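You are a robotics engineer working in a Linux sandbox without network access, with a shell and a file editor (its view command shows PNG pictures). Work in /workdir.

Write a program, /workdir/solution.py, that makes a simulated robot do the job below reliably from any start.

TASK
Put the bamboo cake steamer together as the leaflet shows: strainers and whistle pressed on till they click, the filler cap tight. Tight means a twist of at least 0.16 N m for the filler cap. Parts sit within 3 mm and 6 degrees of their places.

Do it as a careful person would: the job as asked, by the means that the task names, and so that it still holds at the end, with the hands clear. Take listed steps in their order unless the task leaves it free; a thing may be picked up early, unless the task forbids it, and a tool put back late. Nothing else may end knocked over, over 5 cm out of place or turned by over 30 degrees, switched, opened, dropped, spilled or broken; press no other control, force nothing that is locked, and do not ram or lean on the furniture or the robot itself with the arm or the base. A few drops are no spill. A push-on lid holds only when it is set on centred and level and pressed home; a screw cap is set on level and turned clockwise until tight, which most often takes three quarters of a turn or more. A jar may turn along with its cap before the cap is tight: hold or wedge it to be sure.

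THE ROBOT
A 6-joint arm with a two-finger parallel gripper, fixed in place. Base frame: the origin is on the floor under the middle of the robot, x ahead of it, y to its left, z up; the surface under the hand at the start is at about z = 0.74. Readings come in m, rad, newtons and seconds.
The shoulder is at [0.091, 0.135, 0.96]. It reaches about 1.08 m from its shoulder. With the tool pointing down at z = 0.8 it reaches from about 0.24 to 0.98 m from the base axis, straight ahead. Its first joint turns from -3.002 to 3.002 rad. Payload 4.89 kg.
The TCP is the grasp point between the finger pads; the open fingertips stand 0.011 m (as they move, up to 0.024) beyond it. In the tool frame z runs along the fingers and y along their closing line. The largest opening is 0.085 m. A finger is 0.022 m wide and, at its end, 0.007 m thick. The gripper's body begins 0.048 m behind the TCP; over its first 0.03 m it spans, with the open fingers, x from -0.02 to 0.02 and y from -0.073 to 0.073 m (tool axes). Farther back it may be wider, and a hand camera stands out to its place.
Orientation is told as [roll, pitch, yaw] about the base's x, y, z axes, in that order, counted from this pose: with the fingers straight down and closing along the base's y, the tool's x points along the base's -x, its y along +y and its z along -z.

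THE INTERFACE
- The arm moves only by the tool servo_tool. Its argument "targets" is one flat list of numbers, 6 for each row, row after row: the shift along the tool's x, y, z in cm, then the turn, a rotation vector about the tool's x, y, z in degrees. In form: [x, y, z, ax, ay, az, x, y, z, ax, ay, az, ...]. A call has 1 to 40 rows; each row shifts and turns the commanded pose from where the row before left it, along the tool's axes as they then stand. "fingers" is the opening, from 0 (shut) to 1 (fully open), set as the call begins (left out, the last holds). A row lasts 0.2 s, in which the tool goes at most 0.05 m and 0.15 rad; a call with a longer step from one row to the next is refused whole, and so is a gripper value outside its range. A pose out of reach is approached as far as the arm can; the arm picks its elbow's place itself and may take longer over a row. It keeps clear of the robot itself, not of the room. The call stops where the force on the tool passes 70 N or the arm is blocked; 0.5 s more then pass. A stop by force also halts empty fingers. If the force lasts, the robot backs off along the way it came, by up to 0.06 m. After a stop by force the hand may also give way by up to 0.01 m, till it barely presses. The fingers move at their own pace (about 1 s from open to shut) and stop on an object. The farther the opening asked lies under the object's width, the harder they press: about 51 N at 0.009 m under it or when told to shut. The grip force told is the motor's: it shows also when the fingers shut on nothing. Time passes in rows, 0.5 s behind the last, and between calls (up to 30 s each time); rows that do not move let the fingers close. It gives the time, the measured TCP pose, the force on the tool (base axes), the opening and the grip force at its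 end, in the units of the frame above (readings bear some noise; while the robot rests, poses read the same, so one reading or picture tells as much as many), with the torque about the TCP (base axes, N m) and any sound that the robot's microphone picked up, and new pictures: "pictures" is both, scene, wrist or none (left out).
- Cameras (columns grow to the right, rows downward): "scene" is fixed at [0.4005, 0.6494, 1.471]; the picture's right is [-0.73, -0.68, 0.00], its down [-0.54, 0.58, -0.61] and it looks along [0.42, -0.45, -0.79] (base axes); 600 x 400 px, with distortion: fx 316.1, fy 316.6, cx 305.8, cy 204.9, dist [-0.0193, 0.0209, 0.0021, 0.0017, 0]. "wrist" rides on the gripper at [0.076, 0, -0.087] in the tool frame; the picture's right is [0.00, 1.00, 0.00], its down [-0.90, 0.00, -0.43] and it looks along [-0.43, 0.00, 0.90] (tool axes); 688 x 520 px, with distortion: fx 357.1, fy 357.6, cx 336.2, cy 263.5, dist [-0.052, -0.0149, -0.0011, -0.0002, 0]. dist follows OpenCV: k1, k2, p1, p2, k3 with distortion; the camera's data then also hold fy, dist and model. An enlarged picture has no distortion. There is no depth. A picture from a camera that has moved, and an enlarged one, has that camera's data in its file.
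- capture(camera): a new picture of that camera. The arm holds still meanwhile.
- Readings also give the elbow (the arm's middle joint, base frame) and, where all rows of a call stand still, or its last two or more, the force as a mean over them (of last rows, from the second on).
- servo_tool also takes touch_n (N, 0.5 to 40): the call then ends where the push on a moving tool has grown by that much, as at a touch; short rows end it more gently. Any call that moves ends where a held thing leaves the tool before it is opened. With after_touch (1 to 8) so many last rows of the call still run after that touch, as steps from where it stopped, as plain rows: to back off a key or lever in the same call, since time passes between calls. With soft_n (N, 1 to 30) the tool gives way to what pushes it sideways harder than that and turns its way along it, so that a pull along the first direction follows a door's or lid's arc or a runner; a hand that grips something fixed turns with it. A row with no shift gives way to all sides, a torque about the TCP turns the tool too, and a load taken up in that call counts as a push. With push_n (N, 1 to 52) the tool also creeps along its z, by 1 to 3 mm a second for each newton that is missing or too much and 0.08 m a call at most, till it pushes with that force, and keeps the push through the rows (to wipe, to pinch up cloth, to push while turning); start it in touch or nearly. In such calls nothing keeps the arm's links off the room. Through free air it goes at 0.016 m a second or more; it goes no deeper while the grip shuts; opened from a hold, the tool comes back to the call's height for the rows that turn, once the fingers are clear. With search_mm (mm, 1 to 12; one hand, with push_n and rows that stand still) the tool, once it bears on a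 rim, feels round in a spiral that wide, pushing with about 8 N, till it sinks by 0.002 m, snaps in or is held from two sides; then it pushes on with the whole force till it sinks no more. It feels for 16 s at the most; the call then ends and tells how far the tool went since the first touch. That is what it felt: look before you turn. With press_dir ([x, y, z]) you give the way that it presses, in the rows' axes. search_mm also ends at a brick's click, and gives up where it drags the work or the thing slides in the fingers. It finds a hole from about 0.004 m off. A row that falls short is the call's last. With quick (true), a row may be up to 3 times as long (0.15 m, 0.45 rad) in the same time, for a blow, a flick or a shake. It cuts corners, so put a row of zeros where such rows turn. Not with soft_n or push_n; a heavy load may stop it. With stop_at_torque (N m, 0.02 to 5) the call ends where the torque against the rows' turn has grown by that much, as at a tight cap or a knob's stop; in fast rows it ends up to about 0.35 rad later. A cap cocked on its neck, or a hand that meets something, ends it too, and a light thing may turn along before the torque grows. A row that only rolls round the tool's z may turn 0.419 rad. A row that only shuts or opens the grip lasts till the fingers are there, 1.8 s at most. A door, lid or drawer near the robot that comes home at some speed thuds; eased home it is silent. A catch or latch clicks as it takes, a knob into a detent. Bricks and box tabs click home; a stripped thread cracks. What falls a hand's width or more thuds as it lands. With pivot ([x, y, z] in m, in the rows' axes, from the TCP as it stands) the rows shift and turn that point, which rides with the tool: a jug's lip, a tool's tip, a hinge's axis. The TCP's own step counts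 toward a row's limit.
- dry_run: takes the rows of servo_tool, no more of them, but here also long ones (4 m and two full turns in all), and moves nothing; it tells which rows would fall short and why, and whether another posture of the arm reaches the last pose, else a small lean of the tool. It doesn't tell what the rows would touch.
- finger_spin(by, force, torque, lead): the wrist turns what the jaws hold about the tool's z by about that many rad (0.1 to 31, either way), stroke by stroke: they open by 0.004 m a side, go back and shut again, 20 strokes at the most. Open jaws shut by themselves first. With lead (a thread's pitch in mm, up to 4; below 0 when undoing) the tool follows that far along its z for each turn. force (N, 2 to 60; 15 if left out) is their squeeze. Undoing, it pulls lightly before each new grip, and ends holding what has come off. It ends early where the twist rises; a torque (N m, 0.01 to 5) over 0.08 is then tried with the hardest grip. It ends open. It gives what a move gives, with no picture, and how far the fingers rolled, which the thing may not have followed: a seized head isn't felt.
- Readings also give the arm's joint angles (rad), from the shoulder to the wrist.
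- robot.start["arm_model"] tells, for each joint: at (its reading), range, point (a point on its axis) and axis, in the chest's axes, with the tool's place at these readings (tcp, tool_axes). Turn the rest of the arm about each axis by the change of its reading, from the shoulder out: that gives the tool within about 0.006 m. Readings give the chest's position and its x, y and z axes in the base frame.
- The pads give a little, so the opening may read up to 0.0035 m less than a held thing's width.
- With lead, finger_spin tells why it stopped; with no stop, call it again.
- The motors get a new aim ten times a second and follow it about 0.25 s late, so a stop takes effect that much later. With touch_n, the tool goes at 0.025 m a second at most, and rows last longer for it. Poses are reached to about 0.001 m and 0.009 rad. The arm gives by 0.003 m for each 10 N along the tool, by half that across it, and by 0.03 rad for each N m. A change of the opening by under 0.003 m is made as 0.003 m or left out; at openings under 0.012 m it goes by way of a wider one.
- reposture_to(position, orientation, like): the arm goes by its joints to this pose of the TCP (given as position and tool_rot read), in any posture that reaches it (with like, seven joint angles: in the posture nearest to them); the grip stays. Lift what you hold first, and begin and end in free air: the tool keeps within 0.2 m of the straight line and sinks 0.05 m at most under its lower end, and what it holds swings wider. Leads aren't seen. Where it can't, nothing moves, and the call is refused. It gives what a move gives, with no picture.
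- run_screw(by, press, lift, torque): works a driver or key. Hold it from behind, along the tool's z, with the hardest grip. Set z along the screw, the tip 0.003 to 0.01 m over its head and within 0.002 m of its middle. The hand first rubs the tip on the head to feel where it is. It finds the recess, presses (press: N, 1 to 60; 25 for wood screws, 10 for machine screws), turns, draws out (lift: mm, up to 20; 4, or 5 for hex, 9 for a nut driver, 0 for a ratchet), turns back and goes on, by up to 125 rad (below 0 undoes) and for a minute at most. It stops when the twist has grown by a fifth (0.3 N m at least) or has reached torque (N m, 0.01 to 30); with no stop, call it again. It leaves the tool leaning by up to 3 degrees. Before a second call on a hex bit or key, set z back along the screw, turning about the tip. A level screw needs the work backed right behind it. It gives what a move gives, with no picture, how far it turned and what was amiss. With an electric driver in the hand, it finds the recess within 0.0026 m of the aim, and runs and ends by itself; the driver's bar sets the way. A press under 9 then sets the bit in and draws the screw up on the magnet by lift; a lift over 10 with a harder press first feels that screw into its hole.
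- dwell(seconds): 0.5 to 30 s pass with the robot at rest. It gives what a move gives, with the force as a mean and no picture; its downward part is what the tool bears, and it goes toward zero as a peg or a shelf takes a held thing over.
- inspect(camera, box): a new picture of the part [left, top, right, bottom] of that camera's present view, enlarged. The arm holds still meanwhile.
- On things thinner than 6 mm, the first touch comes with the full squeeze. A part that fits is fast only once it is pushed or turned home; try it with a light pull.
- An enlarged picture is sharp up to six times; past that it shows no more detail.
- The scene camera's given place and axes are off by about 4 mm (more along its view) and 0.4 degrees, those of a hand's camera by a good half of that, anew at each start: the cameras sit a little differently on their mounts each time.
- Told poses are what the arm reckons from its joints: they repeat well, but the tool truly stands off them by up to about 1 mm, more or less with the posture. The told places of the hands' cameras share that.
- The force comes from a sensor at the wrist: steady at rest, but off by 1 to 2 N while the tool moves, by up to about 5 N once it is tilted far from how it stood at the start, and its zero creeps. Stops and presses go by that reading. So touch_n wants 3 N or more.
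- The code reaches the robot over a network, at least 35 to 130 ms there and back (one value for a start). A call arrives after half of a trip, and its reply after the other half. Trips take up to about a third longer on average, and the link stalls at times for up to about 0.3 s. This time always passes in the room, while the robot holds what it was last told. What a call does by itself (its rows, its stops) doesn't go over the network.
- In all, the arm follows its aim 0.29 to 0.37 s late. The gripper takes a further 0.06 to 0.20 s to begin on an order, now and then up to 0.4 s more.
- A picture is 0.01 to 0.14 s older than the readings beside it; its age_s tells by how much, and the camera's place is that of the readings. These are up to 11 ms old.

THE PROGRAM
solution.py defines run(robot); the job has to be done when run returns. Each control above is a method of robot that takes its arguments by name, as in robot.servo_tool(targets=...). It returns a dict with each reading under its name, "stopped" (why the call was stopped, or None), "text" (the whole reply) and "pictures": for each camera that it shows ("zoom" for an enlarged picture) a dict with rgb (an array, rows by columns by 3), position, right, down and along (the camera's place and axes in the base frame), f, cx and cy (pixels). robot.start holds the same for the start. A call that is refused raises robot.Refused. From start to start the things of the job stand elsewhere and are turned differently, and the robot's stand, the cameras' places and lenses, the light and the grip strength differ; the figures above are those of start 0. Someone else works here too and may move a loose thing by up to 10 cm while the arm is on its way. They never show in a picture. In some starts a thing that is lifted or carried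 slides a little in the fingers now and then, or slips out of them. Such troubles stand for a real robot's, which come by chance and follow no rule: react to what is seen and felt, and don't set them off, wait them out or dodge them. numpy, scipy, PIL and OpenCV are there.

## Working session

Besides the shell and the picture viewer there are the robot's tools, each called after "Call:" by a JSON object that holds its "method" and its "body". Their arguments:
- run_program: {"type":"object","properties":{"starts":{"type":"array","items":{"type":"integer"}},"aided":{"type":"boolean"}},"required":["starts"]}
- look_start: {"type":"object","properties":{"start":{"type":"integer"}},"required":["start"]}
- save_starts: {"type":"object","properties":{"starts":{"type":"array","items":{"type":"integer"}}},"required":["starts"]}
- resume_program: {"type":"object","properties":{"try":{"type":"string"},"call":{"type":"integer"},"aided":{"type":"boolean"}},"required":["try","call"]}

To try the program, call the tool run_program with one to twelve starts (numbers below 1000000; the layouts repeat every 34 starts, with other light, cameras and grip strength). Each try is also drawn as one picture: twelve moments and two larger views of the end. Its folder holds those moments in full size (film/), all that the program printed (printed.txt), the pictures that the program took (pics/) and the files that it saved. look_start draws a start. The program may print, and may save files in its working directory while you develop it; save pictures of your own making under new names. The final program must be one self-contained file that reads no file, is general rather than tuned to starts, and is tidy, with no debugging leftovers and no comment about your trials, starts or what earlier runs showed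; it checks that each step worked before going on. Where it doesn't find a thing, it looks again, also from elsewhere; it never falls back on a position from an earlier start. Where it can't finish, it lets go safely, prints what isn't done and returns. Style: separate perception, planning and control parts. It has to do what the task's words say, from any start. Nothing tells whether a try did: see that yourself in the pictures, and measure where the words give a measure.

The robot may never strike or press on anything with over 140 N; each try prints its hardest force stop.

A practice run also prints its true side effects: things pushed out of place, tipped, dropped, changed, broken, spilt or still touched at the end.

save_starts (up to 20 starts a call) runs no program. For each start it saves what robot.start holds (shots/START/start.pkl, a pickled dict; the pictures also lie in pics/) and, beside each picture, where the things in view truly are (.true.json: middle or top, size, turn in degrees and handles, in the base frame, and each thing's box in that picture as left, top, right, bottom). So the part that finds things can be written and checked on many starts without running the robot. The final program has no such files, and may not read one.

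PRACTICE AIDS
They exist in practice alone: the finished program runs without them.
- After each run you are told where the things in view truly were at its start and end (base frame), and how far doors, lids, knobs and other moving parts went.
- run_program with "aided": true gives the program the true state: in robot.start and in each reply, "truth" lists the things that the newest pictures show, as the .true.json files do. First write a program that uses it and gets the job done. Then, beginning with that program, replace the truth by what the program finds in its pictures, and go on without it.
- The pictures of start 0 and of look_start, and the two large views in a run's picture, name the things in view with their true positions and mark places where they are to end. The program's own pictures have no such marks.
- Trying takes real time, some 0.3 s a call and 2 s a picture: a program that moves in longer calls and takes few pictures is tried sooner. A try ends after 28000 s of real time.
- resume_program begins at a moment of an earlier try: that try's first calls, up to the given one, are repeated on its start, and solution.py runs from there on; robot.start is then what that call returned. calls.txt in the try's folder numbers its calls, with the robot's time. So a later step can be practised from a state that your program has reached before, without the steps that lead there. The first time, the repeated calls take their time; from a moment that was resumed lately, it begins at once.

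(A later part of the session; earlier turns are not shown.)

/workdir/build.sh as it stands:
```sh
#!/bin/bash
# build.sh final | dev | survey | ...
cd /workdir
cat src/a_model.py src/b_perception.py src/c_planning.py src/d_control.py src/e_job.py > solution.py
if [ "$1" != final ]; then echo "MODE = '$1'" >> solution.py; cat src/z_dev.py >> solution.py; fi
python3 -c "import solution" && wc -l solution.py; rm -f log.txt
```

```bash
cd /workdir; cat src/z_dev.py; cat work/ed.py work/sm.py work/t9.py; ls runs
```

```text
# ---------------------------------------------------------------- development only
import pickle, time, traceback, sys
np.set_printoptions(precision=4, suppress=True, linewidth=200)
NAMES = {s.name: s for s in KIT}
LOG = open('log.txt', 'w')
def say(*a):
    print(*a, file=LOG, flush=True)
def mm(x): return np.round(np.array(x) * 1000, 1)

class Spy:
    def __init__(s, robot):
        s.robot = robot; s.start = robot.start; s.Refused = robot.Refused; s.n = 0; s.rec = []; s.truth = robot.start.get('truth'); s.job = None; s.known = {}
    def __getattr__(s, name):
        def call(**k):
            r = getattr(s.robot, name)(**k); s.n += 1
            f = sys._getframe(1); stack = []
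            while f and f.f_code.co_name != 'run':
                stack.append(f.f_code.co_name); f = f.f_back
            where = '<'.join(x for x in stack if x not in ('follow', 'picture', 'look', 'wrapped', 'mount', 'assemble', '<listcomp>'))
            if name == 'servo_tool':
                opts = {a: (round(b, 3) if isinstance(b, float) else b) for a, b in k.items() if a not in ('targets', 'press_dir')}
                say(s.n, 't%.0f' % r['t'], where, len(k['targets']) // 6, opts or '', 'p', np.array(r['position']), 'F', np.round(r['contact_force'], 1), 'M', np.round(r['moment'], 2), 'gap', r['finger_gap'],
                    ('STOP ' + r['stopped'][:90]) if r['stopped'] else '', ('HEARD %s' % r['heard']) if 'heard' in r else '', 'OUT OF REACH' if 'out of reach' in r['text'] else '')
            if r.get('pictures'):
                if r.get('truth') is not None: s.truth = r['truth']
                j = s.job
                s.rec.append(dict(n=s.n, where=where, truth=r.get('truth'), tool=j.arm.pose, gap=j.arm.gap, cams=list(r['pictures']), boiler=j.scene.boiler, mounted=[STEPS.index(m) for m in j.scene.mounted],
                                  load=None if j.load is None else (j.load.shape.name, j.load.pose), loose=[(p.shape.name, p.pose) for p in j.scene.loose], err=j.mount_error))
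                say(s.n, 'PIC', len(s.rec) - 1, where)
            return r
        return call

def instrument(spy):
    G = globals()
    def wrap(name, after, owner=None):
        f = getattr(owner, name) if owner else G[name]
        def wrapped(*a, **k):
            r = f(*a, **k); after(r, *a); return r
        if owner: setattr(owner, name, wrapped)
        else: G[name] = wrapped
    def versus(p, truth=None):
        c = [t for t in (truth or spy.truth or []) if t['name'] in NAMES]
        text = '%s %s t%d' % (p.shape.name, np.round(p.middle[:2], 3), round(tilt_of(p.pose) / DEG))
        if not c: return text
        t = min(c, key=lambda t: np.linalg.norm(p.middle - t['centre'])); d = np.linalg.norm(p.middle - t['centre'])
        wrong = t['name'] != p.shape.name or d > 0.008 or abs(t['tilt'] - tilt_of(p.pose) / DEG) > 15
        return text + ' e%.1f' % (d * 1000) + (' WRONG(%s t%s)' % (t['name'], t['tilt']) if wrong else '')
    def scene_read(r, views, scene):
        truth = [t for rec in spy.rec[-len(views):] for t in rec['truth'] or []]
        say('   SCENE', len(views), 'missing', [s.name for s in scene.missing()], 'boiler', np.round(scene.boiler[:2, 3], 4), 'leaflet' if scene.floor_plan.leaflet is not None else 'NOLEAFLET', 'strays', [np.round(p.middle, 3) for p in scene.strays], '|', '; '.join(versus(p, truth) for p in scene.loose))
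    wrap('read_scene', scene_read)
    wrap('calibrate', lambda r, *a: say('   CALIB', mm(r[:3, 3]), np.round(Rotation.from_matrix(r[:3, :3]).as_rotvec() / DEG, 2)))
    wrap('refresh', lambda r, *a: say('   SEEN', '; '.join(versus(p) for p in r)))
    def held(r, view, load):
        p, m = r
        say('   HELD', versus(Part(p.shape, view.tool @ p.pose)), 'match %.2f' % m, *(('SLID', mm(p.middle - load.middle), round(angle_between(p.pose, load.pose) / DEG, 1)) if p is not load else ()))
    wrap('fit_held', held)
    wrap('in_place', lambda r, v, sc, st: say('   INPLACE', st, r))
    def boiler(r, job, view):
        for t in spy.truth or []:
            if t['name'] == 'putu boiler': say('   BOILER err', mm(job.scene.boiler[:2, 3] - t['centre'][:2]))
    wrap('locate_boiler', boiler, Job)
    def mounted(r, job, step):
        c = [t for t in spy.truth or [] if t['name'] == step.shape.name]
        goal = Part(step.shape, job.scene.place(step.spot, step.home)).middle
        t = min(c, key=lambda t: np.linalg.norm(goal - t['centre'])) if c else None
        say('===== DONE', step, *((mm(t['centre'] - goal), 'tilt', t['tilt']) if t else ()))
    wrap('mount', mounted, Job)
    def shout(*a):
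        import builtins
        builtins.print(*a, **({} if len(a) < 2 else {})); say('!!!!!', *a)
    G['print'] = lambda *a, **k: (__import__('builtins').print(*a, **k) if k else shout(*a))

def dropping(job, spy):
    import random
    rnd = random.Random(int(abs(spy.start['position'][0]) * 1e4 + spy.start['pictures']['wrist']['rgb'].sum()))
    todo = [rnd.choice([s for s in STEPS if s.shape is shape]) for shape in (CAP, STRAINER, STRAINER, SHORT_TUBE, TALL_TUBE, LID, LID)] + ([STEPS[1]] if rnd.random() < 0.4 else [])
    follow = job.arm.follow
    def wrapped(poses, opening=None, rest=0, **k):
        f = sys._getframe(1); names = [f.f_code.co_name, f.f_back.f_code.co_name, f.f_back.f_back.f_code.co_name]
        step = next((s for s in STEPS if s not in job.done), None)
        if names == ['travel', 'look_at', 'slide_on'] and step in todo and len(poses) > 8:
            todo.remove(step); cut = rnd.randrange(4, len(poses) - 1)
            follow(poses[:cut])
            aim = job.arm.aim
            job.arm.slide(shift(z=0.01) @ aim @ turn('y', rnd.uniform(-0.3, 0.3)) @ turn('x', rnd.uniform(-0.15, 0.15)))
            say('!!!!! DROP', step, job.arm.pose[:3, 3], 'over deck' if job.scene.support_under(job.arm.pose[:3, 3]) == DECK_Z else '')
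            job.arm.set_fingers(job.width + 12 * MM); job.arm.set_fingers(0.0); job.arm.slide(aim)
            return 'dropped'
        return follow(poses, opening, rest, **k)
    job.arm.follow = wrapped

def survey_only(job):
    job.survey()
    for part in sorted(job.scene.loose, key=lambda p: p.middle[1]):
        try:
            step = next(s for s in STEPS if s.shape is part.shape); goal = job.scene.place(step.spot, step.home)
            part = min(job.scene.loose, key=lambda p: distance(p.pose, part.pose))
            tr = job.planner.transfer(part, goal) or job.planner.detour(part, goal)[0]
            job.travel(job.hover_over(tr), tr.opening); job.find_again(part)
        except Setback as e: print(part.shape.name, e)

def run(robot):
    spy = Spy(robot); t0 = time.time()
    instrument(spy)
    job = spy.job = Job(spy)
    if MODE == 'drop': dropping(job, spy)
    try:
        survey_only(job) if MODE == 'survey' else job.run()
    except Exception:
        print(traceback.format_exc()[-900:])
    finally:
        pickle.dump(spy.rec, open('rec.pkl', 'wb'))
        print('calls %d pics %d real %.0f cpu %.0f' % (spy.n, len(spy.rec), time.time() - t0, time.process_time()))
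def sub(f,a,b,n=1):
    s=open(f).read(); assert s.count(a)>=1,(f,a)
    if n==1: assert s.count(a)==1,(f,a,s.count(a))
    open(f,'w').write(s.replace(a,b))
def between(f,a,b,new):
    s=open(f).read(); assert s.count(a)==1,(f,a,s.count(a)); i=s.index(a); j=s.index(b,i+1); open(f,'w').write(s[:i]+new+s[j:])
A,B,C,D,J,Z=['/workdir/src/%s.py'%n for n in ('a_model','b_perception','c_planning','d_control','e_job','z_dev')]
import sys,re,glob,numpy as np
for d in sorted(sum((glob.glob('/workdir/runs/%s*'%a) for a in sys.argv[1:]),[]),key=lambda d:(d.split('/')[-1][:3],int(d.split('start')[-1]))):
    L=open(d+'/log.txt').read().split('\n'); name=d.split('/')[-1]
    f=lambda key,pat:[float(x) for l in L if l.lstrip().startswith(key) for x in re.findall(pat,l)]
    e=f('SEEN',r' e([\d.]+)') or [0]
    t=[x for l in L for x in re.findall(r'^\d+ t(\d+)',l)]
    print(name,'t',t[-1],'done',sum('DONE' in l for l in L),'err %.1f/%.1f'%(np.median(e),np.percentile(e,90)),'searches',sum('search_mm' in l for l in L),'NOLEAFLET' if any('NOLEAF' in l for l in L) else '')
    for n,l in enumerate(L):
        if l.startswith('!!!!!') and not re.search('put together|calls \\d',l) and not ('slipped' in l and any('DROP' in x for x in L[n-6:n])): print('   ',n+1,l[6:150])
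        elif 'SCENE' in l and "missing []" not in l: print('   ',n+1,l[:l.index('boiler')].strip(),l[l.find('strays'):l.index('|')].replace('array',''))
        elif 'SLID' in l: print('   ',n+1,l.strip()[:170])
        if 'WRONG' in l and 'HELD' not in l: print('   ',n+1,l.split()[0],[x.split('|')[-1].strip() for x in l.split(';') if 'WRONG' in x][:3])
        if 'HEARD' in l and not re.search('snap|click',l) and not any('DROP' in x for x in L[n-4:n]): print('   ',n+1,l.split()[2],l[l.index('HEARD'):][:60])
# t9.py run lastpic npics : re-read a survey with the first floor plan
from pl import *
from lib import start
for a in sys.argv[1:]:
    d,last,n=a.split(':'); R=Run(d); last=int(last)%len(R.rec); n=int(n)
    sc=Scene(); first=[i for i in R.idx('survey') if i<R.idx('find_again')[0]]; read_scene([R.view(i) for i in first],sc)
    sc.mounted=R.scene(last).mounted; t=time.time(); read_scene([R.view(i) for i in range(last-n+1,last+1)],sc)
    T=[t for r in R.rec[last-n+1:last+1] for t in r['truth']]
    print(d,'%.0fs'%(time.time()-t),'missing',[s.name for s in sc.missing()],[p.middle for p in sc.strays])
    k=Kinematics(start(int(d.split('start')[1])%34)); pl=Planner(k,sc)
    for p in sc.loose+sc.strays:
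        tt=min(T,key=lambda t:np.linalg.norm(p.middle-t['centre'])); e=np.linalg.norm(p.middle-tt['centre'])
        if tt['tilt']>5 or e>0.005 or tt['name']!=p.shape.name:
            print('  ',p.shape.name,p.middle,round(tilt_of(p.pose)/DEG),'|',tt['name'],tt['tilt'],'e%.1f'%(e*1e3),end=' ')
            if p.shape is not STRAY:
                step=next(s for s in STEPS if s.shape is p.shape and s not in sc.mounted); g=sc.place(step.spot,step.home); tr=pl.transfer(p,g); print('direct',tr and round(tr.cost,1),'detour',round(pl.detour(p,g)[2],1),end=' ')
            try: t=time.time(); s,e=pl.raking(p); print('rake',(transform(s,fingertip(0)*UP[None])[0]-p.middle),(e-s)[:2,3],round(tilt_of(s)/DEG),'%.1fs'%(time.time()-t))
            except Setback as x: print(x)
003_start7
004_start7
005_start7
006_start7
007_start7
008_start7
009_start11
010_start10
010_start32
010_start7
010_start8
011_start0
011_start1
011_start12
011_start13
011_start14
011_start15
011_start2
011_start3
011_start4
011_start5
011_start6
011_start9
012_start16
012_start17
012_start18
012_start19
012_start20
012_start21
012_start22
012_start23
012_start24
012_start25
013_start0
014_start26
014_start27
014_start28
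014_start29
014_start30
014_start31
014_start32
014_start33
```

```bash
cd /workdir; ./build.sh final; awk 'length>120 {print FILENAME": "FNR": "length}' src/*.py | grep -v z_dev; python3 -m pyflakes solution.py 2>&1 | head
```

```text
1919 solution.py
src/b_perception.py: 431: 125
src/c_planning.py: 333: 122
python3.13: No module named pyflakes
```

Call:
{"method": "run_program", "body": {"starts": [34,35,36,37,38,39,40,41,42,43]}}

```text
start 34: the program ran to its end; ended at 878 s after 404 calls; force stops 0; side effects: none; picture: runs/015_start34/film.png
truly, at the start (base frame, m): putu boiler middle [0.605, 0.061, 0.779], turned -166.0 degrees; short bamboo tube middle [0.819, 0.346, 0.768], turned -166.0 degrees; tube lid middle [0.652, 0.291, 0.755], turned -103.0 degrees; short bamboo tube middle [0.603, -0.169, 0.768], turned 17.0 degrees; tube lid middle [0.57, 0.216, 0.755], turned 90.0 degrees; tall bamboo tube middle [0.803, 0.259, 0.78], turned 165.0 degrees; tube lid middle [0.877, 0.031, 0.755], turned -38.0 degrees; tall bamboo tube middle [0.461, -0.178, 0.78], turned -5.0 degrees; tube lid middle [0.8, -0.174, 0.755], turned 180.0 degrees; brass strainer middle [0.807, 0.412, 0.75], turned -60.0 degrees; brass strainer middle [0.7, -0.277, 0.75], turned 93.0 degrees; brass strainer middle [0.536, 0.365, 0.75], turned 162.0 degrees; brass strainer middle [0.864, -0.127, 0.75], turned 158.0 degrees; filler cap middle [0.71, 0.424, 0.749], turned 12.0 degrees; steam whistle middle [0.837, -0.248, 0.751], turned -53.0 degrees
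truly, at the end (base frame, m): putu boiler middle [0.605, 0.061, 0.779], turned -167.0 degrees; short bamboo tube middle [0.631, 0.103, 0.834], turned 133.0 degrees; tube lid middle [0.563, 0.086, 0.893], turned -104.0 degrees; short bamboo tube middle [0.699, 0.119, 0.834], turned 82.0 degrees; tube lid middle [0.495, 0.07, 0.893], turned 155.0 degrees; tall bamboo tube middle [0.563, 0.086, 0.846], turned 171.0 degrees; tube lid middle [0.631, 0.102, 0.869], turned -16.0 degrees; tall bamboo tube middle [0.495, 0.07, 0.846], turned 49.0 degrees; tube lid middle [0.698, 0.119, 0.869], turned -144.0 degrees; filler cap middle [0.684, 0.034, 0.816], turned -9.0 degrees; steam whistle middle [0.548, 0.001, 0.829], turned 175.0 degrees
The steamer is put together.

start 35: the program ran to its end; ended at 920 s after 406 calls; force stops 0; side effects: none; picture: runs/015_start35/film.png
truly, at the start (base frame, m): putu boiler middle [0.751, 0.431, 0.779], turned -92.0 degrees; short bamboo tube middle [0.695, 0.841, 0.768], turned -59.0 degrees; tube lid middle [0.573, 0.475, 0.755], turned -94.0 degrees; short bamboo tube middle [0.737, 0.096, 0.768], turned -93.0 degrees; tube lid middle [0.732, 0.694, 0.755], turned -164.0 degrees; tall bamboo tube middle [0.434, 0.47, 0.78], turned 80.0 degrees; tube lid middle [0.544, 0.327, 0.755], turned -66.0 degrees; tall bamboo tube middle [0.552, 0.11, 0.78], turned 2.0 degrees; tube lid middle [0.804, 0.215, 0.755], turned -100.0 degrees; brass strainer middle [0.659, 0.64, 0.75], turned 95.0 degrees; brass strainer middle [0.593, 0.257, 0.75], turned 71.0 degrees; brass strainer middle [0.813, 0.697, 0.75], turned -98.0 degrees; brass strainer middle [0.724, 0.168, 0.75], turned -106.0 degrees; filler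 cap middle [0.534, 0.721, 0.749], turned -61.0 degrees; steam whistle middle [0.784, 0.038, 0.751], turned 175.0 degrees
truly, at the end (base frame, m): putu boiler middle [0.751, 0.431, 0.779], turned -92.0 degrees; short bamboo tube middle [0.717, 0.467, 0.834], turned -46.0 degrees; tube lid middle [0.717, 0.467, 0.869], turned -36.0 degrees; short bamboo tube middle [0.72, 0.537, 0.834], turned 17.0 degrees; tube lid middle [0.712, 0.327, 0.893], turned 51.0 degrees; tall bamboo tube middle [0.715, 0.397, 0.846], turned 132.0 degrees; tube lid middle [0.72, 0.537, 0.869], turned -1.0 degrees; tall bamboo tube middle [0.712, 0.327, 0.846], turned 82.0 degrees; tube lid middle [0.715, 0.398, 0.893], turned -95.0 degrees; filler cap middle [0.799, 0.499, 0.816], turned -77.0 degrees; steam whistle middle [0.793, 0.359, 0.829], turned -171.0 degrees; steamer leaflet middle [0.992, 0.351, 0.873], turned -84.0 degrees
The steamer is put together.

start 36: the program crashed; ended at 1350 s after 613 calls; force stops 0; side effects: none; picture: runs/015_start36/film.png
truly, at the start (base frame, m): putu boiler middle [0.646, 0.46, 0.779], turned 3.0 degrees; short bamboo tube middle [0.679, 0.609, 0.768], turned 86.0 degrees; tube lid middle [0.613, 0.757, 0.755], turned 21.0 degrees; short bamboo tube middle [0.771, 0.315, 0.768], turned 128.0 degrees; tube lid middle [0.525, 0.598, 0.755], turned 116.0 degrees; tall bamboo tube middle [0.765, 0.603, 0.78], turned 143.0 degrees; tube lid middle [0.534, 0.747, 0.755], turned -145.0 degrees; tall bamboo tube middle [0.601, 0.245, 0.78], turned 180.0 degrees; tube lid middle [0.492, 0.115, 0.755], turned 80.0 degrees; brass strainer middle [0.546, 0.658, 0.75], turned 0.0 degrees; brass strainer middle [0.69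, 0.27, 0.75], turned -27.0 degrees; brass strainer middle [0.49, 0.323, 0.75], turned 43.0 degrees; brass strainer middle [0.788, 0.042, 0.75], turned -108.0 degrees; filler cap middle [0.631, 0.675, 0.749], turned 36.0 degrees; steam whistle middle [0.757, 0.223, 0.751], turned 179.0 degrees
truly, at the end (base frame, m): putu boiler middle [0.646, 0.46, 0.779], turned 3.0 degrees; short bamboo tube middle [0.613, 0.423, 0.834], turned 135.0 degrees; tube lid middle [0.613, 0.757, 0.755], turned 21.0 degrees; short bamboo tube middle [0.543, 0.419, 0.834], turned 64.0 degrees; tube lid middle [0.544, 0.419, 0.869], turned 28.0 degrees; tall bamboo tube middle [0.753, 0.429, 0.846], turned -108.0 degrees; tube lid middle [0.614, 0.423, 0.869], turned 75.0 degrees; tall bamboo tube middle [0.683, 0.426, 0.846], turned 176.0 degrees; tube lid middle [0.684, 0.426, 0.893], turned 68.0 degrees; filler cap middle [0.574, 0.501, 0.816], turned -26.0 degrees; steam whistle middle [0.714, 0.508, 0.829], turned -158.0 degrees; flour basin middle [0.94, -0.05, 0.781], turned -90.0 degrees; steamer leaflet middle [0.934, 0.299, 0.873], turned -92.0 degrees
brass strainer 3: the fingers did not close on the brass strainer
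brass strainer 3: there is no room to press
tube lid 4: the tube lid had to be raked into the open
tube lid 4: the tube lid is not where it was
Traceback (most recent call last):
  File "solution.py", line 1919, in run
    Job(robot).run()
    ~~~~~~~~~~~~~~^^
  File "solution.py", line 1908, in run
    self.assemble()
    ~~~~~~~~~~~~~^^
  File "solution.py", line 1893, in assemble
    self.mount(step)
    ~~~~~~~~~~^^^^^^
  File "solution.py", line 1845, in mount
    self.slide_on(step, self.fetch(step).place)
                        ~~~~~~~~~~^^^^^^
  File "solution.py", line 1750, in fetch
    return self.pick_up(part, transfer)
           ~~~~~~~~~~~~^^^^^^^^^^^^^^^^
  File "solution.py", line 1666, in pick_up
    part, transfer = self.approach(part, transfer)
                     ~~~~~~~~~~~~~^^^^^^^^^^^^^^^^
  File "solution.py", line 1659, in approach
    transfer = self.planner.transfer(part, transfer.goal)
                                           ^^^^^^^^^^^^^
AttributeError: 'NoneType' object has no attribute 'goal'

start 37: the program ran to its end; ended at 940 s after 413 calls; force stops 0; side effects: none; picture: runs/015_start37/film.png
truly, at the start (base frame, m): putu boiler middle [0.716, 0.359, 0.779], turned -89.0 degrees; short bamboo tube middle [0.483, 0.593, 0.768], turned 87.0 degrees; tube lid middle [0.504, 0.401, 0.755], turned 3.0 degrees; short bamboo tube middle [0.557, 0.085, 0.768], turned -28.0 degrees; tube lid middle [0.639, 0.595, 0.755], turned -100.0 degrees; tall bamboo tube middle [0.844, 0.569, 0.78], turned 17.0 degrees; tube lid middle [0.535, 0.316, 0.755], turned -156.0 degrees; tall bamboo tube middle [0.677, 0.142, 0.78], turned 97.0 degrees; tube lid middle [0.772, 0.083, 0.755], turned -96.0 degrees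; brass strainer middle [0.448, 0.483, 0.75], turned 90.0 degrees; brass strainer middle [0.485, 0.236, 0.75], turned -178.0 degrees; brass strainer middle [0.587, 0.71, 0.75], turned -151.0 degrees; brass strainer middle [0.704, 0.046, 0.75], turned -172.0 degrees; filler cap middle [0.748, 0.656, 0.749], turned 19.0 degrees; steam whistle middle [0.858, 0.304, 0.751], turned 110.0 degrees
truly, at the end (base frame, m): putu boiler middle [0.716, 0.359, 0.779], turned -88.0 degrees; short bamboo tube middle [0.678, 0.464, 0.834], turned 157.0 degrees; tube lid middle [0.682, 0.324, 0.893], turned 65.0 degrees; short bamboo tube middle [0.68, 0.394, 0.834], turned 64.0 degrees; tube lid middle [0.68, 0.394, 0.869], turned -69.0 degrees; tall bamboo tube middle [0.684, 0.253, 0.846], turned -124.0 degrees; tube lid middle [0.684, 0.254, 0.893], turned -110.0 degrees; tall bamboo tube middle [0.683, 0.324, 0.846], turned -89.0 degrees; tube lid middle [0.677, 0.464, 0.869], turned 2.0 degrees; filler cap middle [0.759, 0.431, 0.816], turned 152.0 degrees; steam whistle middle [0.763, 0.291, 0.829], turned 178.0 degrees; steamer leaflet middle [1.011, 0.358, 0.873], turned -93.0 degrees
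The steamer is put together.

start 38: the program ran to its end; ended at 918 s after 413 calls; force stops 0; side effects: none; picture: runs/015_start38/film.png
truly, at the start (base frame, m): putu boiler middle [0.706, 0.383, 0.779], turned -104.0 degrees; short bamboo tube middle [0.333, 0.601, 0.768], turned 85.0 degrees; tube lid middle [0.539, 0.615, 0.755], turned -99.0 degrees; short bamboo tube middle [0.464, 0.112, 0.768], turned 160.0 degrees; tube lid middle [0.512, 0.29, 0.755], turned 148.0 degrees; tall bamboo tube middle [0.541, 0.751, 0.78], turned -144.0 degrees; tube lid middle [0.544, 0.495, 0.755], turned -113.0 degrees; tall bamboo tube middle [0.624, 0.161, 0.78], turned -81.0 degrees; tube lid middle [0.59, 0.035, 0.755], turned 131.0 degrees; brass strainer middle [0.653, 0.688, 0.75], turned -149.0 degrees; brass strainer middle [0.71, 0.002, 0.75], turned 90.0 degrees; brass strainer middle [0.708, 0.62, 0.75], turned 71.0 degrees; brass strainer middle [0.558, 0.149, 0.75], turned 65.0 degrees; filler cap middle [0.623, 0.628, 0.749], turned -95.0 degrees; steam whistle middle [0.546, 0.403, 0.751], turned -141.0 degrees
truly, at the end (base frame, m): putu boiler middle [0.706, 0.383, 0.779], turned -104.0 degrees; short bamboo tube middle [0.699, 0.494, 0.834], turned 131.0 degrees; tube lid middle [0.68, 0.426, 0.869], turned -66.0 degrees; short bamboo tube middle [0.681, 0.426, 0.834], turned -131.0 degrees; tube lid middle [0.645, 0.291, 0.893], turned -151.0 degrees; tall bamboo tube middle [0.646, 0.29, 0.846], turned -127.0 degrees; tube lid middle [0.663, 0.358, 0.893], turned -66.0 degrees; tall bamboo tube middle [0.663, 0.358, 0.846], turned -59.0 degrees; tube lid middle [0.698, 0.494, 0.869], turned -147.0 degrees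; filler cap middle [0.767, 0.439, 0.816], turned -118.0 degrees; steam whistle middle [0.732, 0.304, 0.829], turned 90.0 degrees; steamer leaflet middle [0.955, 0.297, 0.873], turned -96.0 degrees
The steamer is put together.

start 39: the program ran to its end; ended at 1072 s after 479 calls; force stops 0; side effects: none; picture: runs/015_start39/film.png
truly, at the start (base frame, m): putu boiler middle [0.601, -0.459, 0.779], turned -142.0 degrees; short bamboo tube middle [0.729, -0.25, 0.768], turned -1.0 degrees; tube lid middle [0.218, -0.49, 0.755], turned -126.0 degrees; short bamboo tube middle [0.482, -0.711, 0.768], turned 77.0 degrees; tube lid middle [0.666, -0.174, 0.755], turned 57.0 degrees; tall bamboo tube middle [0.579, -0.277, 0.78], turned -134.0 degrees; tube lid middle [0.865, -0.281, 0.755], turned 87.0 degrees; tall bamboo tube middle [0.446, -0.607, 0.78], turned 44.0 degrees; tube lid middle [0.448, -0.29, 0.755], turned 173.0 degrees; brass strainer middle [0.604, -0.056, 0.75], turned -95.0 degrees; brass strainer middle [0.392, -0.473, 0.75], turned 93.0 degrees; brass strainer middle [0.532, -0.341, 0.75], turned -126.0 degrees; brass strainer middle [0.272, -0.543, 0.75], turned 78.0 degrees; filler cap middle [0.815, -0.337, 0.749], turned -84.0 degrees; steam whistle middle [0.356, -0.624, 0.751], turned 44.0 degrees
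truly, at the end (base frame, m): putu boiler middle [0.601, -0.459, 0.779], turned -142.0 degrees; short bamboo tube middle [0.663, -0.367, 0.834], turned -135.0 degrees; tube lid middle [0.554, -0.452, 0.893], turned -178.0 degrees; short bamboo tube middle [0.608, -0.41, 0.834], turned 167.0 degrees; tube lid middle [0.608, -0.41, 0.869], turned 124.0 degrees; tall bamboo tube middle [0.553, -0.452, 0.846], turned 136.0 degrees; tube lid middle [0.497, -0.495, 0.893], turned -36.0 degrees; tall bamboo tube middle [0.497, -0.495, 0.846], turned 39.0 degrees; tube lid middle [0.663, -0.368, 0.869], turned -97.0 degrees; filler cap middle [0.684, -0.451, 0.816], turned -150.0 degrees; steam whistle middle [0.574, -0.537, 0.829], turned 107.0 degrees; steamer leaflet middle [0.753, -0.663, 0.873], turned -137.0 degrees
tube lid 4: the fingers did not close on the tube lid
The steamer is put together.

start 40: the program ran to its end; ended at 1195 s after 530 calls; force stops 0; side effects: none; picture: runs/015_start40/film.png
truly, at the start (base frame, m): putu boiler middle [0.713, 0.34, 0.779], turned -90.0 degrees; short bamboo tube middle [0.696, 0.563, 0.768], turned 105.0 degrees; tube lid middle [0.836, 0.483, 0.755], turned -89.0 degrees; short bamboo tube middle [0.558, 0.008, 0.768], turned 71.0 degrees; tube lid middle [0.574, 0.256, 0.755], turned 77.0 degrees; tall bamboo tube middle [0.563, 0.327, 0.78], turned -171.0 degrees; tube lid middle [0.548, 0.634, 0.755], turned 150.0 degrees; tall bamboo tube middle [0.737, 0.007, 0.78], turned -58.0 degrees; tube lid middle [0.65, -0.001, 0.755], turned -98.0 degrees; brass strainer middle [0.431, 0.451, 0.75], turned 11.0 degrees; brass strainer middle [0.789, 0.128, 0.75], turned 128.0 degrees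; brass strainer middle [0.763, 0.618, 0.75], turned 14.0 degrees; brass strainer middle [0.624, 0.147, 0.75], turned -173.0 degrees; filler cap middle [0.542, 0.519, 0.749], turned 21.0 degrees; steam whistle middle [0.593, 0.091, 0.751], turned -146.0 degrees
truly, at the end (base frame, m): putu boiler middle [0.713, 0.34, 0.779], turned -90.0 degrees; short bamboo tube middle [0.678, 0.376, 0.834], turned -76.0 degrees; tube lid middle [0.679, 0.236, 0.893], turned -180.0 degrees; short bamboo tube middle [0.679, 0.445, 0.834], turned -165.0 degrees; tube lid middle [0.679, 0.306, 0.893], turned 170.0 degrees; tall bamboo tube middle [0.678, 0.235, 0.846], turned -104.0 degrees; tube lid middle [0.679, 0.376, 0.869], turned -165.0 degrees; tall bamboo tube middle [0.678, 0.305, 0.846], turned 40.0 degrees; tube lid middle [0.679, 0.445, 0.869], turned 8.0 degrees; filler cap middle [0.758, 0.41, 0.816], turned 70.0 degrees; steam whistle middle [0.758, 0.27, 0.829], turned 152.0 degrees; steamer leaflet middle [0.99, 0.294, 0.873], turned -95.0 degrees
filler cap: the fingers did not close on the filler cap
brass strainer 1: the brass strainer has slipped out of the fingers
brass strainer 3: the brass strainer has slipped out of the fingers
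The steamer is put together.

start 41: the program ran to its end; ended at 1102 s after 482 calls; force stops 0; side effects: none; picture: runs/015_start41/film.png
truly, at the start (base frame, m): putu boiler middle [0.763, 0.39, 0.779], turned -90.0 degrees; short bamboo tube middle [0.83, 0.619, 0.768], turned -64.0 degrees; tube lid middle [0.554, 0.631, 0.755], turned -108.0 degrees; short bamboo tube middle [0.615, 0.267, 0.768], turned 8.0 degrees; tube lid middle [0.557, 0.531, 0.755], turned -164.0 degrees; tall bamboo tube middle [0.671, 0.766, 0.78], turned -178.0 degrees; tube lid middle [0.572, 0.412, 0.755], turned -122.0 degrees; tall bamboo tube middle [0.712, 0.112, 0.78], turned -99.0 degrees; tube lid middle [0.654, 0.036, 0.755], turned -146.0 degrees; brass strainer middle [0.683, 0.674, 0.75], turned -165.0 degrees; brass strainer middle [0.448, 0.201, 0.75], turned -12.0 degrees; brass strainer middle [0.637, 0.456, 0.75], turned -128.0 degrees; brass strainer middle [0.823, 0.124, 0.75], turned 15.0 degrees; filler cap middle [0.716, 0.613, 0.749], turned 129.0 degrees; steam whistle middle [0.648, 0.368, 0.751], turned 45.0 degrees
truly, at the end (base frame, m): putu boiler middle [0.763, 0.39, 0.779], turned -90.0 degrees; short bamboo tube middle [0.728, 0.425, 0.834], turned 153.0 degrees; tube lid middle [0.728, 0.355, 0.893], turned -64.0 degrees; short bamboo tube middle [0.728, 0.495, 0.834], turned 121.0 degrees; tube lid middle [0.728, 0.285, 0.893], turned -116.0 degrees; tall bamboo tube middle [0.728, 0.285, 0.846], turned 33.0 degrees; tube lid middle [0.728, 0.426, 0.869], turned -62.0 degrees; tall bamboo tube middle [0.728, 0.355, 0.846], turned 1.0 degrees; tube lid middle [0.728, 0.495, 0.869], turned -48.0 degrees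; filler cap middle [0.808, 0.46, 0.816], turned 51.0 degrees; steam whistle middle [0.808, 0.32, 0.829], turned -151.0 degrees
tube lid 4: the tube lid has slipped out of the fingers
The steamer is put together.

start 42: the program ran to its end; ended at 937 s after 407 calls; force stops 0; side effects: none; picture: runs/015_start42/film.png
truly, at the start (base frame, m): putu boiler middle [0.734, 0.422, 0.779], turned -76.0 degrees; short bamboo tube middle [0.547, 0.66, 0.768], turned -11.0 degrees; tube lid middle [0.546, 0.226, 0.755], turned -109.0 degrees; short bamboo tube middle [0.592, 0.086, 0.768], turned -164.0 degrees; tube lid middle [0.653, 0.183, 0.755], turned -72.0 degrees; tall bamboo tube middle [0.471, 0.62, 0.78], turned 109.0 degrees; tube lid middle [0.53, 0.459, 0.755], turned -56.0 degrees; tall bamboo tube middle [0.442, 0.235, 0.78], turned -5.0 degrees; tube lid middle [0.564, 0.338, 0.755], turned -103.0 degrees; brass strainer middle [0.583, 0.552, 0.75], turned 81.0 degrees; brass strainer middle [0.823, 0.029, 0.75], turned 10.0 degrees; brass strainer middle [0.722, 0.715, 0.75], turned 98.0 degrees; brass strainer middle [0.853, 0.126, 0.75], turned 127.0 degrees; filler cap middle [0.721, 0.638, 0.749], turned -58.0 degrees; steam whistle middle [0.789, 0.144, 0.751], turned -64.0 degrees
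truly, at the end (base frame, m): putu boiler middle [0.733, 0.422, 0.779], turned -76.0 degrees; short bamboo tube middle [0.691, 0.447, 0.834], turned 51.0 degrees; tube lid middle [0.707, 0.379, 0.893], turned -12.0 degrees; short bamboo tube middle [0.674, 0.515, 0.834], turned 156.0 degrees; tube lid middle [0.725, 0.311, 0.893], turned 9.0 degrees; tall bamboo tube middle [0.725, 0.311, 0.846], turned 161.0 degrees; tube lid middle [0.674, 0.515, 0.869], turned 18.0 degrees; tall bamboo tube middle [0.708, 0.379, 0.846], turned 75.0 degrees; tube lid middle [0.69, 0.447, 0.869], turned -22.0 degrees; filler cap middle [0.76, 0.5, 0.816], turned 5.0 degrees; steam whistle middle [0.794, 0.365, 0.829], turned -178.0 degrees; steamer leaflet middle [1.011, 0.362, 0.873], turned -96.0 degrees
The steamer is put together.

start 43: the program ran to its end; ended at 983 s after 456 calls; force stops 0; side effects: none; picture: runs/015_start43/film.png
truly, at the start (base frame, m): putu boiler middle [0.689, 0.303, 0.779], turned -87.0 degrees; short bamboo tube middle [0.71, 0.514, 0.768], turned -88.0 degrees; tube lid middle [0.734, 0.67, 0.755], turned -65.0 degrees; short bamboo tube middle [0.73, -0.093, 0.768], turned 163.0 degrees; tube lid middle [0.839, 0.201, 0.755], turned -12.0 degrees; tall bamboo tube middle [0.486, 0.293, 0.78], turned 125.0 degrees; tube lid middle [0.521, 0.429, 0.755], turned 11.0 degrees; tall bamboo tube middle [0.615, 0.032, 0.78], turned -92.0 degrees; tube lid middle [0.503, 0.198, 0.755], turned 129.0 degrees; brass strainer middle [0.6, 0.536, 0.75], turned -63.0 degrees; brass strainer middle [0.673, 0.062, 0.75], turned 110.0 degrees; brass strainer middle [0.493, 0.637, 0.75], turned 70.0 degrees; brass strainer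 middle [0.457, 0.014, 0.75], turned 170.0 degrees; filler cap middle [0.615, 0.602, 0.749], turned 63.0 degrees; steam whistle middle [0.495, 0.124, 0.751], turned 76.0 degrees
truly, at the end (base frame, m): putu boiler middle [0.689, 0.306, 0.779], turned -87.0 degrees; short bamboo tube middle [0.653, 0.339, 0.834], turned 79.0 degrees; tube lid middle [0.661, 0.2, 0.893], turned 162.0 degrees; short bamboo tube middle [0.649, 0.41, 0.834], turned 129.0 degrees; tube lid middle [0.654, 0.339, 0.869], turned 67.0 degrees; tall bamboo tube middle [0.661, 0.199, 0.846], turned -171.0 degrees; tube lid middle [0.649, 0.409, 0.869], turned 74.0 degrees; tall bamboo tube middle [0.657, 0.269, 0.846], turned 8.0 degrees; tube lid middle [0.658, 0.269, 0.893], turned 180.0 degrees; filler cap middle [0.73, 0.379, 0.816], turned 15.0 degrees; steam whistle middle [0.738, 0.239, 0.829], turned -77.0 degrees; steamer leaflet middle [1.017, 0.23, 0.873], turned -94.0 degrees
brass strainer 1: the brass strainer has slipped out of the fingers
The steamer is put together.
```

View /workdir/runs/015_start36/film.png

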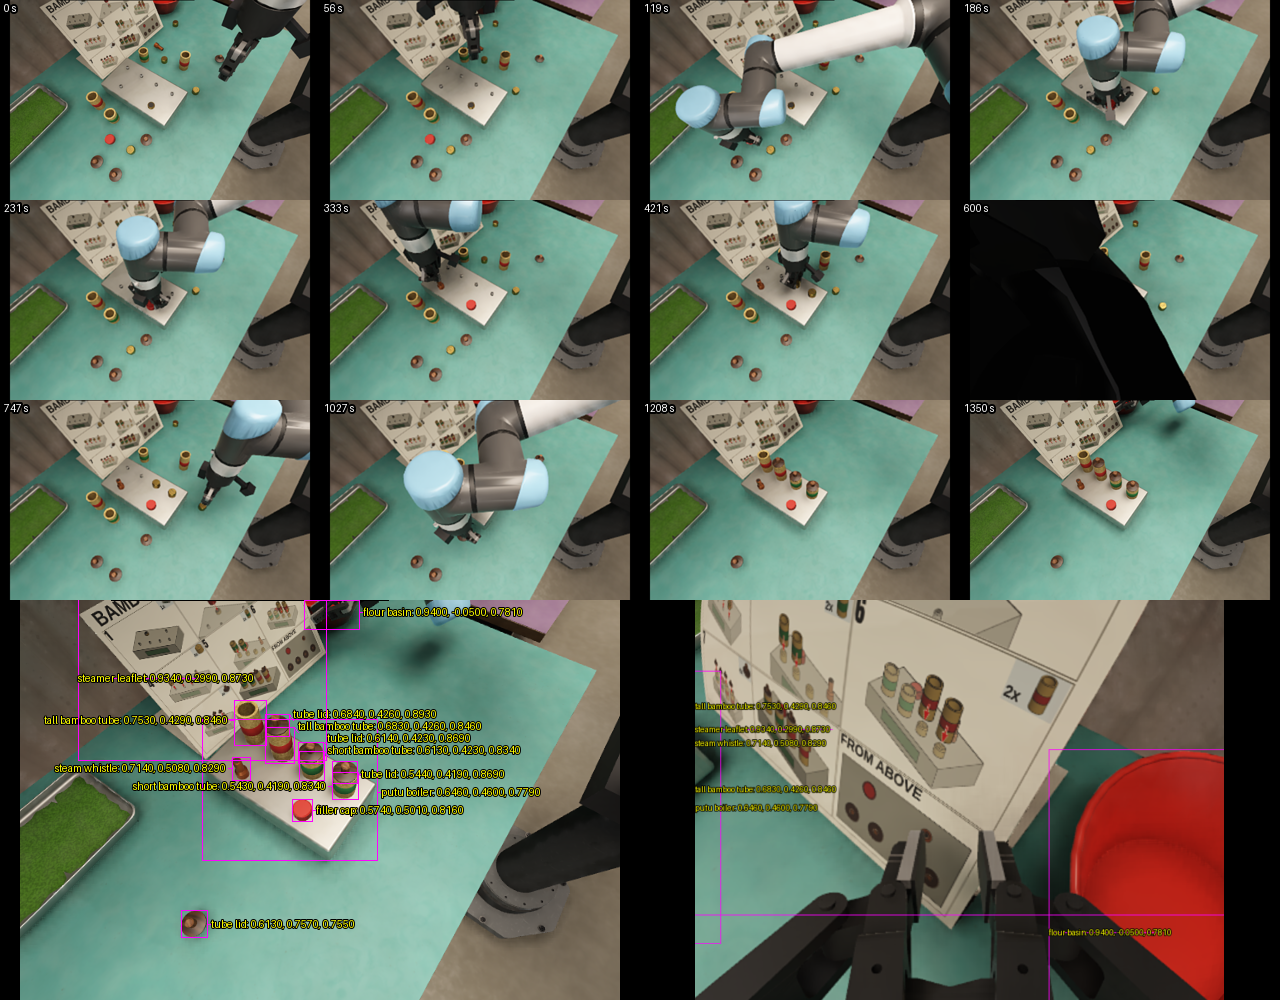

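```bash
cd /workdir; ls runs/015_start36 runs/015_start36/pics | head -20; ls runs/015_start36/pics | wc -l; head -c 1500 runs/015_start36/calls.txt; cat work/pl.py work/lib.py work/sh.py
```

```text
runs/015_start36:
calls.txt
film
film.png
pics
printed.txt
solution.py

runs/015_start36/pics:
000_scene.json
000_scene.png
000_wrist.json
000_wrist.png
003_wrist.json
003_wrist.png
006_wrist.json
006_wrist.png
008_wrist.json
008_wrist.png
013_wrist.json
248
1 2.3 s servo_tool
2 3.2 s servo_tool
3 3.3 s capture
4 6.2 s servo_tool
5 6.2 s capture
6 9.8 s servo_tool
7 9.9 s capture
8 13.5 s servo_tool
9 14.4 s servo_tool
10 15.6 s servo_tool
11 15.6 s capture
12 21.8 s servo_tool
13 21.8 s capture
14 25.5 s servo_tool
15 26.4 s servo_tool
16 27.5 s servo_tool
17 27.6 s capture
18 31.3 s servo_tool
19 32.2 s servo_tool
20 33.3 s servo_tool
21 33.4 s capture
22 37.1 s servo_tool
23 37.1 s capture
24 56.1 s servo_tool
25 56.2 s capture
26 60.1 s servo_tool
27 60.2 s capture
28 64.1 s servo_tool
29 64.2 s capture
30 66.5 s servo_tool
31 67.5 s servo_tool
32 68.6 s servo_tool
33 68.7 s capture
34 72.6 s servo_tool
35 72.7 s capture
36 76.6 s servo_tool
37 76.7 s capture
38 108.4 s servo_tool
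39 108.5 s capture
40 114.1 s servo_tool
41 118.6 s servo_tool
42 120.1 s servo_tool
43 122.1 s servo_tool
44 126.6 s servo_tool
45 126.7 s capture
46 129.5 s servo_tool
47 133.2 s servo_tool
48 134.5 s servo_tool
49 135.4 s servo_tool
50 137.2 s servo_tool
51 138.7 s servo_tool
52 144.8 s servo_tool
53 145.7 s servo_tool
54 146.9 s servo_tool
55 149.0 s servo_tool
56 150.5 s servo_tool
57 162.8 s servo_tool
58 166.3 s servo_tool
59 167.2 s servo_tool
60 169.0 s servo_tool
61 169.9 s servo_tool
62 174.2 s servo_tool
63 175.3 s servo_tool
64 176.9 s servo_tool
65 185.6 s servo_tool
66 189.1 s servo_tool
67 190.8 s servo_tool
68 191.8 s servo_tool
69 196.1 s servo_tool
70 197.2 s servo_tool
71 198.5 s servo_tool
72 207.7 s servo_tool
73 211.2 s servo_# offline access to recorded runs
import sys,time,glob,json,pickle,os
sys.path.insert(0,'/workdir/work')
import lib
exec(''.join(open('/workdir/src/%s.py'%n).read() for n in ('a_model','b_perception','c_planning')))
np.set_printoptions(precision=4,suppress=True,linewidth=170)
NAMES={s.name:s for s in KIT}
class Run:
    def __init__(s,d):
        s.d='/workdir/runs/'+d; s.rec=pickle.load(open(s.d+'/rec.pkl','rb'))
        s.files=sorted(f for f in glob.glob(s.d+'/pics/*.png') if not os.path.basename(f).startswith('000'))
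        s.files.sort(key=lambda f:int(os.path.basename(f).split('_')[0]))
        assert len(s.files)==len(s.rec),(len(s.files),len(s.rec))
        s.err=np.eye(4)
        s.err=np.load(s.d+'/err.npy') if os.path.exists(s.d+'/err.npy') else s.rec[-1]['err']
    def view(s,i,err=None):
        r=s.rec[i]; return View(lib.load(s.files[i]),r['tool'],r['gap'],s.err if err is None else err,s.load(i))
    def idx(s,key): return [i for i,r in enumerate(s.rec) if key in r['where']]
    def boiler(s,i):
        for j in list(range(i,-1,-1))+list(range(i,len(s.rec))):
            for t in s.rec[j]['truth'] or []:
                if t['name']=='putu boiler': return shift(t['centre'][0],t['centre'][1],DECK_Z)@turn('z',t['yaw']*DEG)
    def parts(s,i): return [Part(NAMES[t['name']],true_pose(t)) for t in s.rec[i]['truth'] if t['name'] in NAMES]
    def scene(s,i):
        r=s.rec[i]; return Scene(r['boiler'] if r['boiler'] is not None else s.boiler(i),None,[Part(NAMES[n],p) for n,p in r['loose']],[STEPS[k] for k in r['mounted']])
    def load(s,i):
        l=s.rec[i]['load']; return None if l is None else Part(NAMES[l[0]],l[1])
def true_pose(t):
    s=NAMES[t['name']]
    return shift(*t['centre'])@turn('z',t['yaw']*DEG)@turn('y',t['tilt']*DEG)@shift(z=-s.height/2)
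def draw(view,edges=None,k=1):
    im=np.clip(view.rgb[:,:,::-1],0,255).astype(np.uint8).copy()
    if k>1: im=cv2.resize(im,None,fx=k,fy=k,interpolation=cv2.INTER_CUBIC)
    cs,_=cv2.findContours(view.clear,cv2.RETR_LIST,cv2.CHAIN_APPROX_NONE); cv2.drawContours(im,[c*k for c in cs],-1,(255,0,255),1)
    if edges is not None:
        for p,w in zip((view.project(edges.points)+.5)*k-.5,edges.weights): cv2.circle(im,(int(round(p[0])),int(round(p[1]))),0 if k<3 else 1,(255,60,0) if w<1 else (0,255,255),-1)
    return im
def sheet(ims,cols,out='/workdir/work/a.png'):
    h=max(i.shape[0] for i in ims); w=max(i.shape[1] for i in ims)
    ims=[cv2.copyMakeBorder(i,0,h-i.shape[0],0,w-i.shape[1],0) for i in ims]
    while len(ims)%cols: ims.append(np.zeros_like(ims[0]))
    cv2.imwrite(out,np.vstack([np.hstack(ims[i:i+cols]) for i in range(0,len(ims),cols)]))

def overlay(v,parts,col=(0,255,255),im=None):
    im=draw(v) if im is None else im
    for p in parts: cv2.drawContours(im,cv2.findContours(np.uint8(v.mask([p])),cv2.RETR_LIST,cv2.CHAIN_APPROX_NONE)[0],-1,col,1)
    return im
import json,cv2,numpy as np,pickle
np.set_printoptions(precision=4,suppress=True,linewidth=160)
def load(path):
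    d=json.load(open(path[:-4]+'.json')); d={k:(np.array(v,float) if isinstance(v,list) else v) for k,v in d.items()}
    d['rgb']=cv2.imread(path)[:,:,::-1].copy(); return d
def Rc(p): return np.array([p['right'],p['down'],p['along']])
def ray(p,u,v):
    K=np.array([[p['f'],0,p['cx']],[0,p.get('fy',p['f']),p['cy']],[0,0,1]])
    x=cv2.undistortPoints(np.array([[[u,v]]],float),K,p.get('dist',np.zeros(5)))[0,0]
    return Rc(p).T@np.array([x[0],x[1],1])
def onz(p,u,v,z):
    r=ray(p,u,v); return p['position']+r*(z-p['position'][2])/r[2]
def proj(p,P):
    K=np.array([[p['f'],0,p['cx']],[0,p.get('fy',p['f']),p['cy']],[0,0,1]])
    X=(np.atleast_2d(P)-p['position'])@Rc(p).T
    return cv2.projectPoints(X.reshape(-1,1,3),np.zeros(3),np.zeros(3),K,p.get('dist',np.zeros(5)))[0].reshape(-1,2)
def truth(i):
    T={}
    for c in ('scene','wrist'):
        for t in json.load(open(f'/workdir/shots/{i}/pics/000_{c}.true.json'))['things']:
            T[(t['name'],tuple(t['centre']))]=t
    return list(T.values())
def start(i): return pickle.load(open(f'/workdir/shots/{i}/start.pkl','rb'))
# sh.py run:pic[,pic...] ...  shows pictures with the parts known after them
from pl import *
ims=[]
for a in sys.argv[1:]:
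    d,I=a.split(':'); R=Run(d)
    for i in map(int,I.split(',')):
        v=R.view(i); sc=R.scene(min(i+1,len(R.rec)-1)); im=overlay(v,sc.loose+v.held); cv2.putText(im,'%s %d'%(d,i),(4,16),0,0.6,(0,0,255),2); ims.append(im)
sheet(ims,min(len(ims),3))
```

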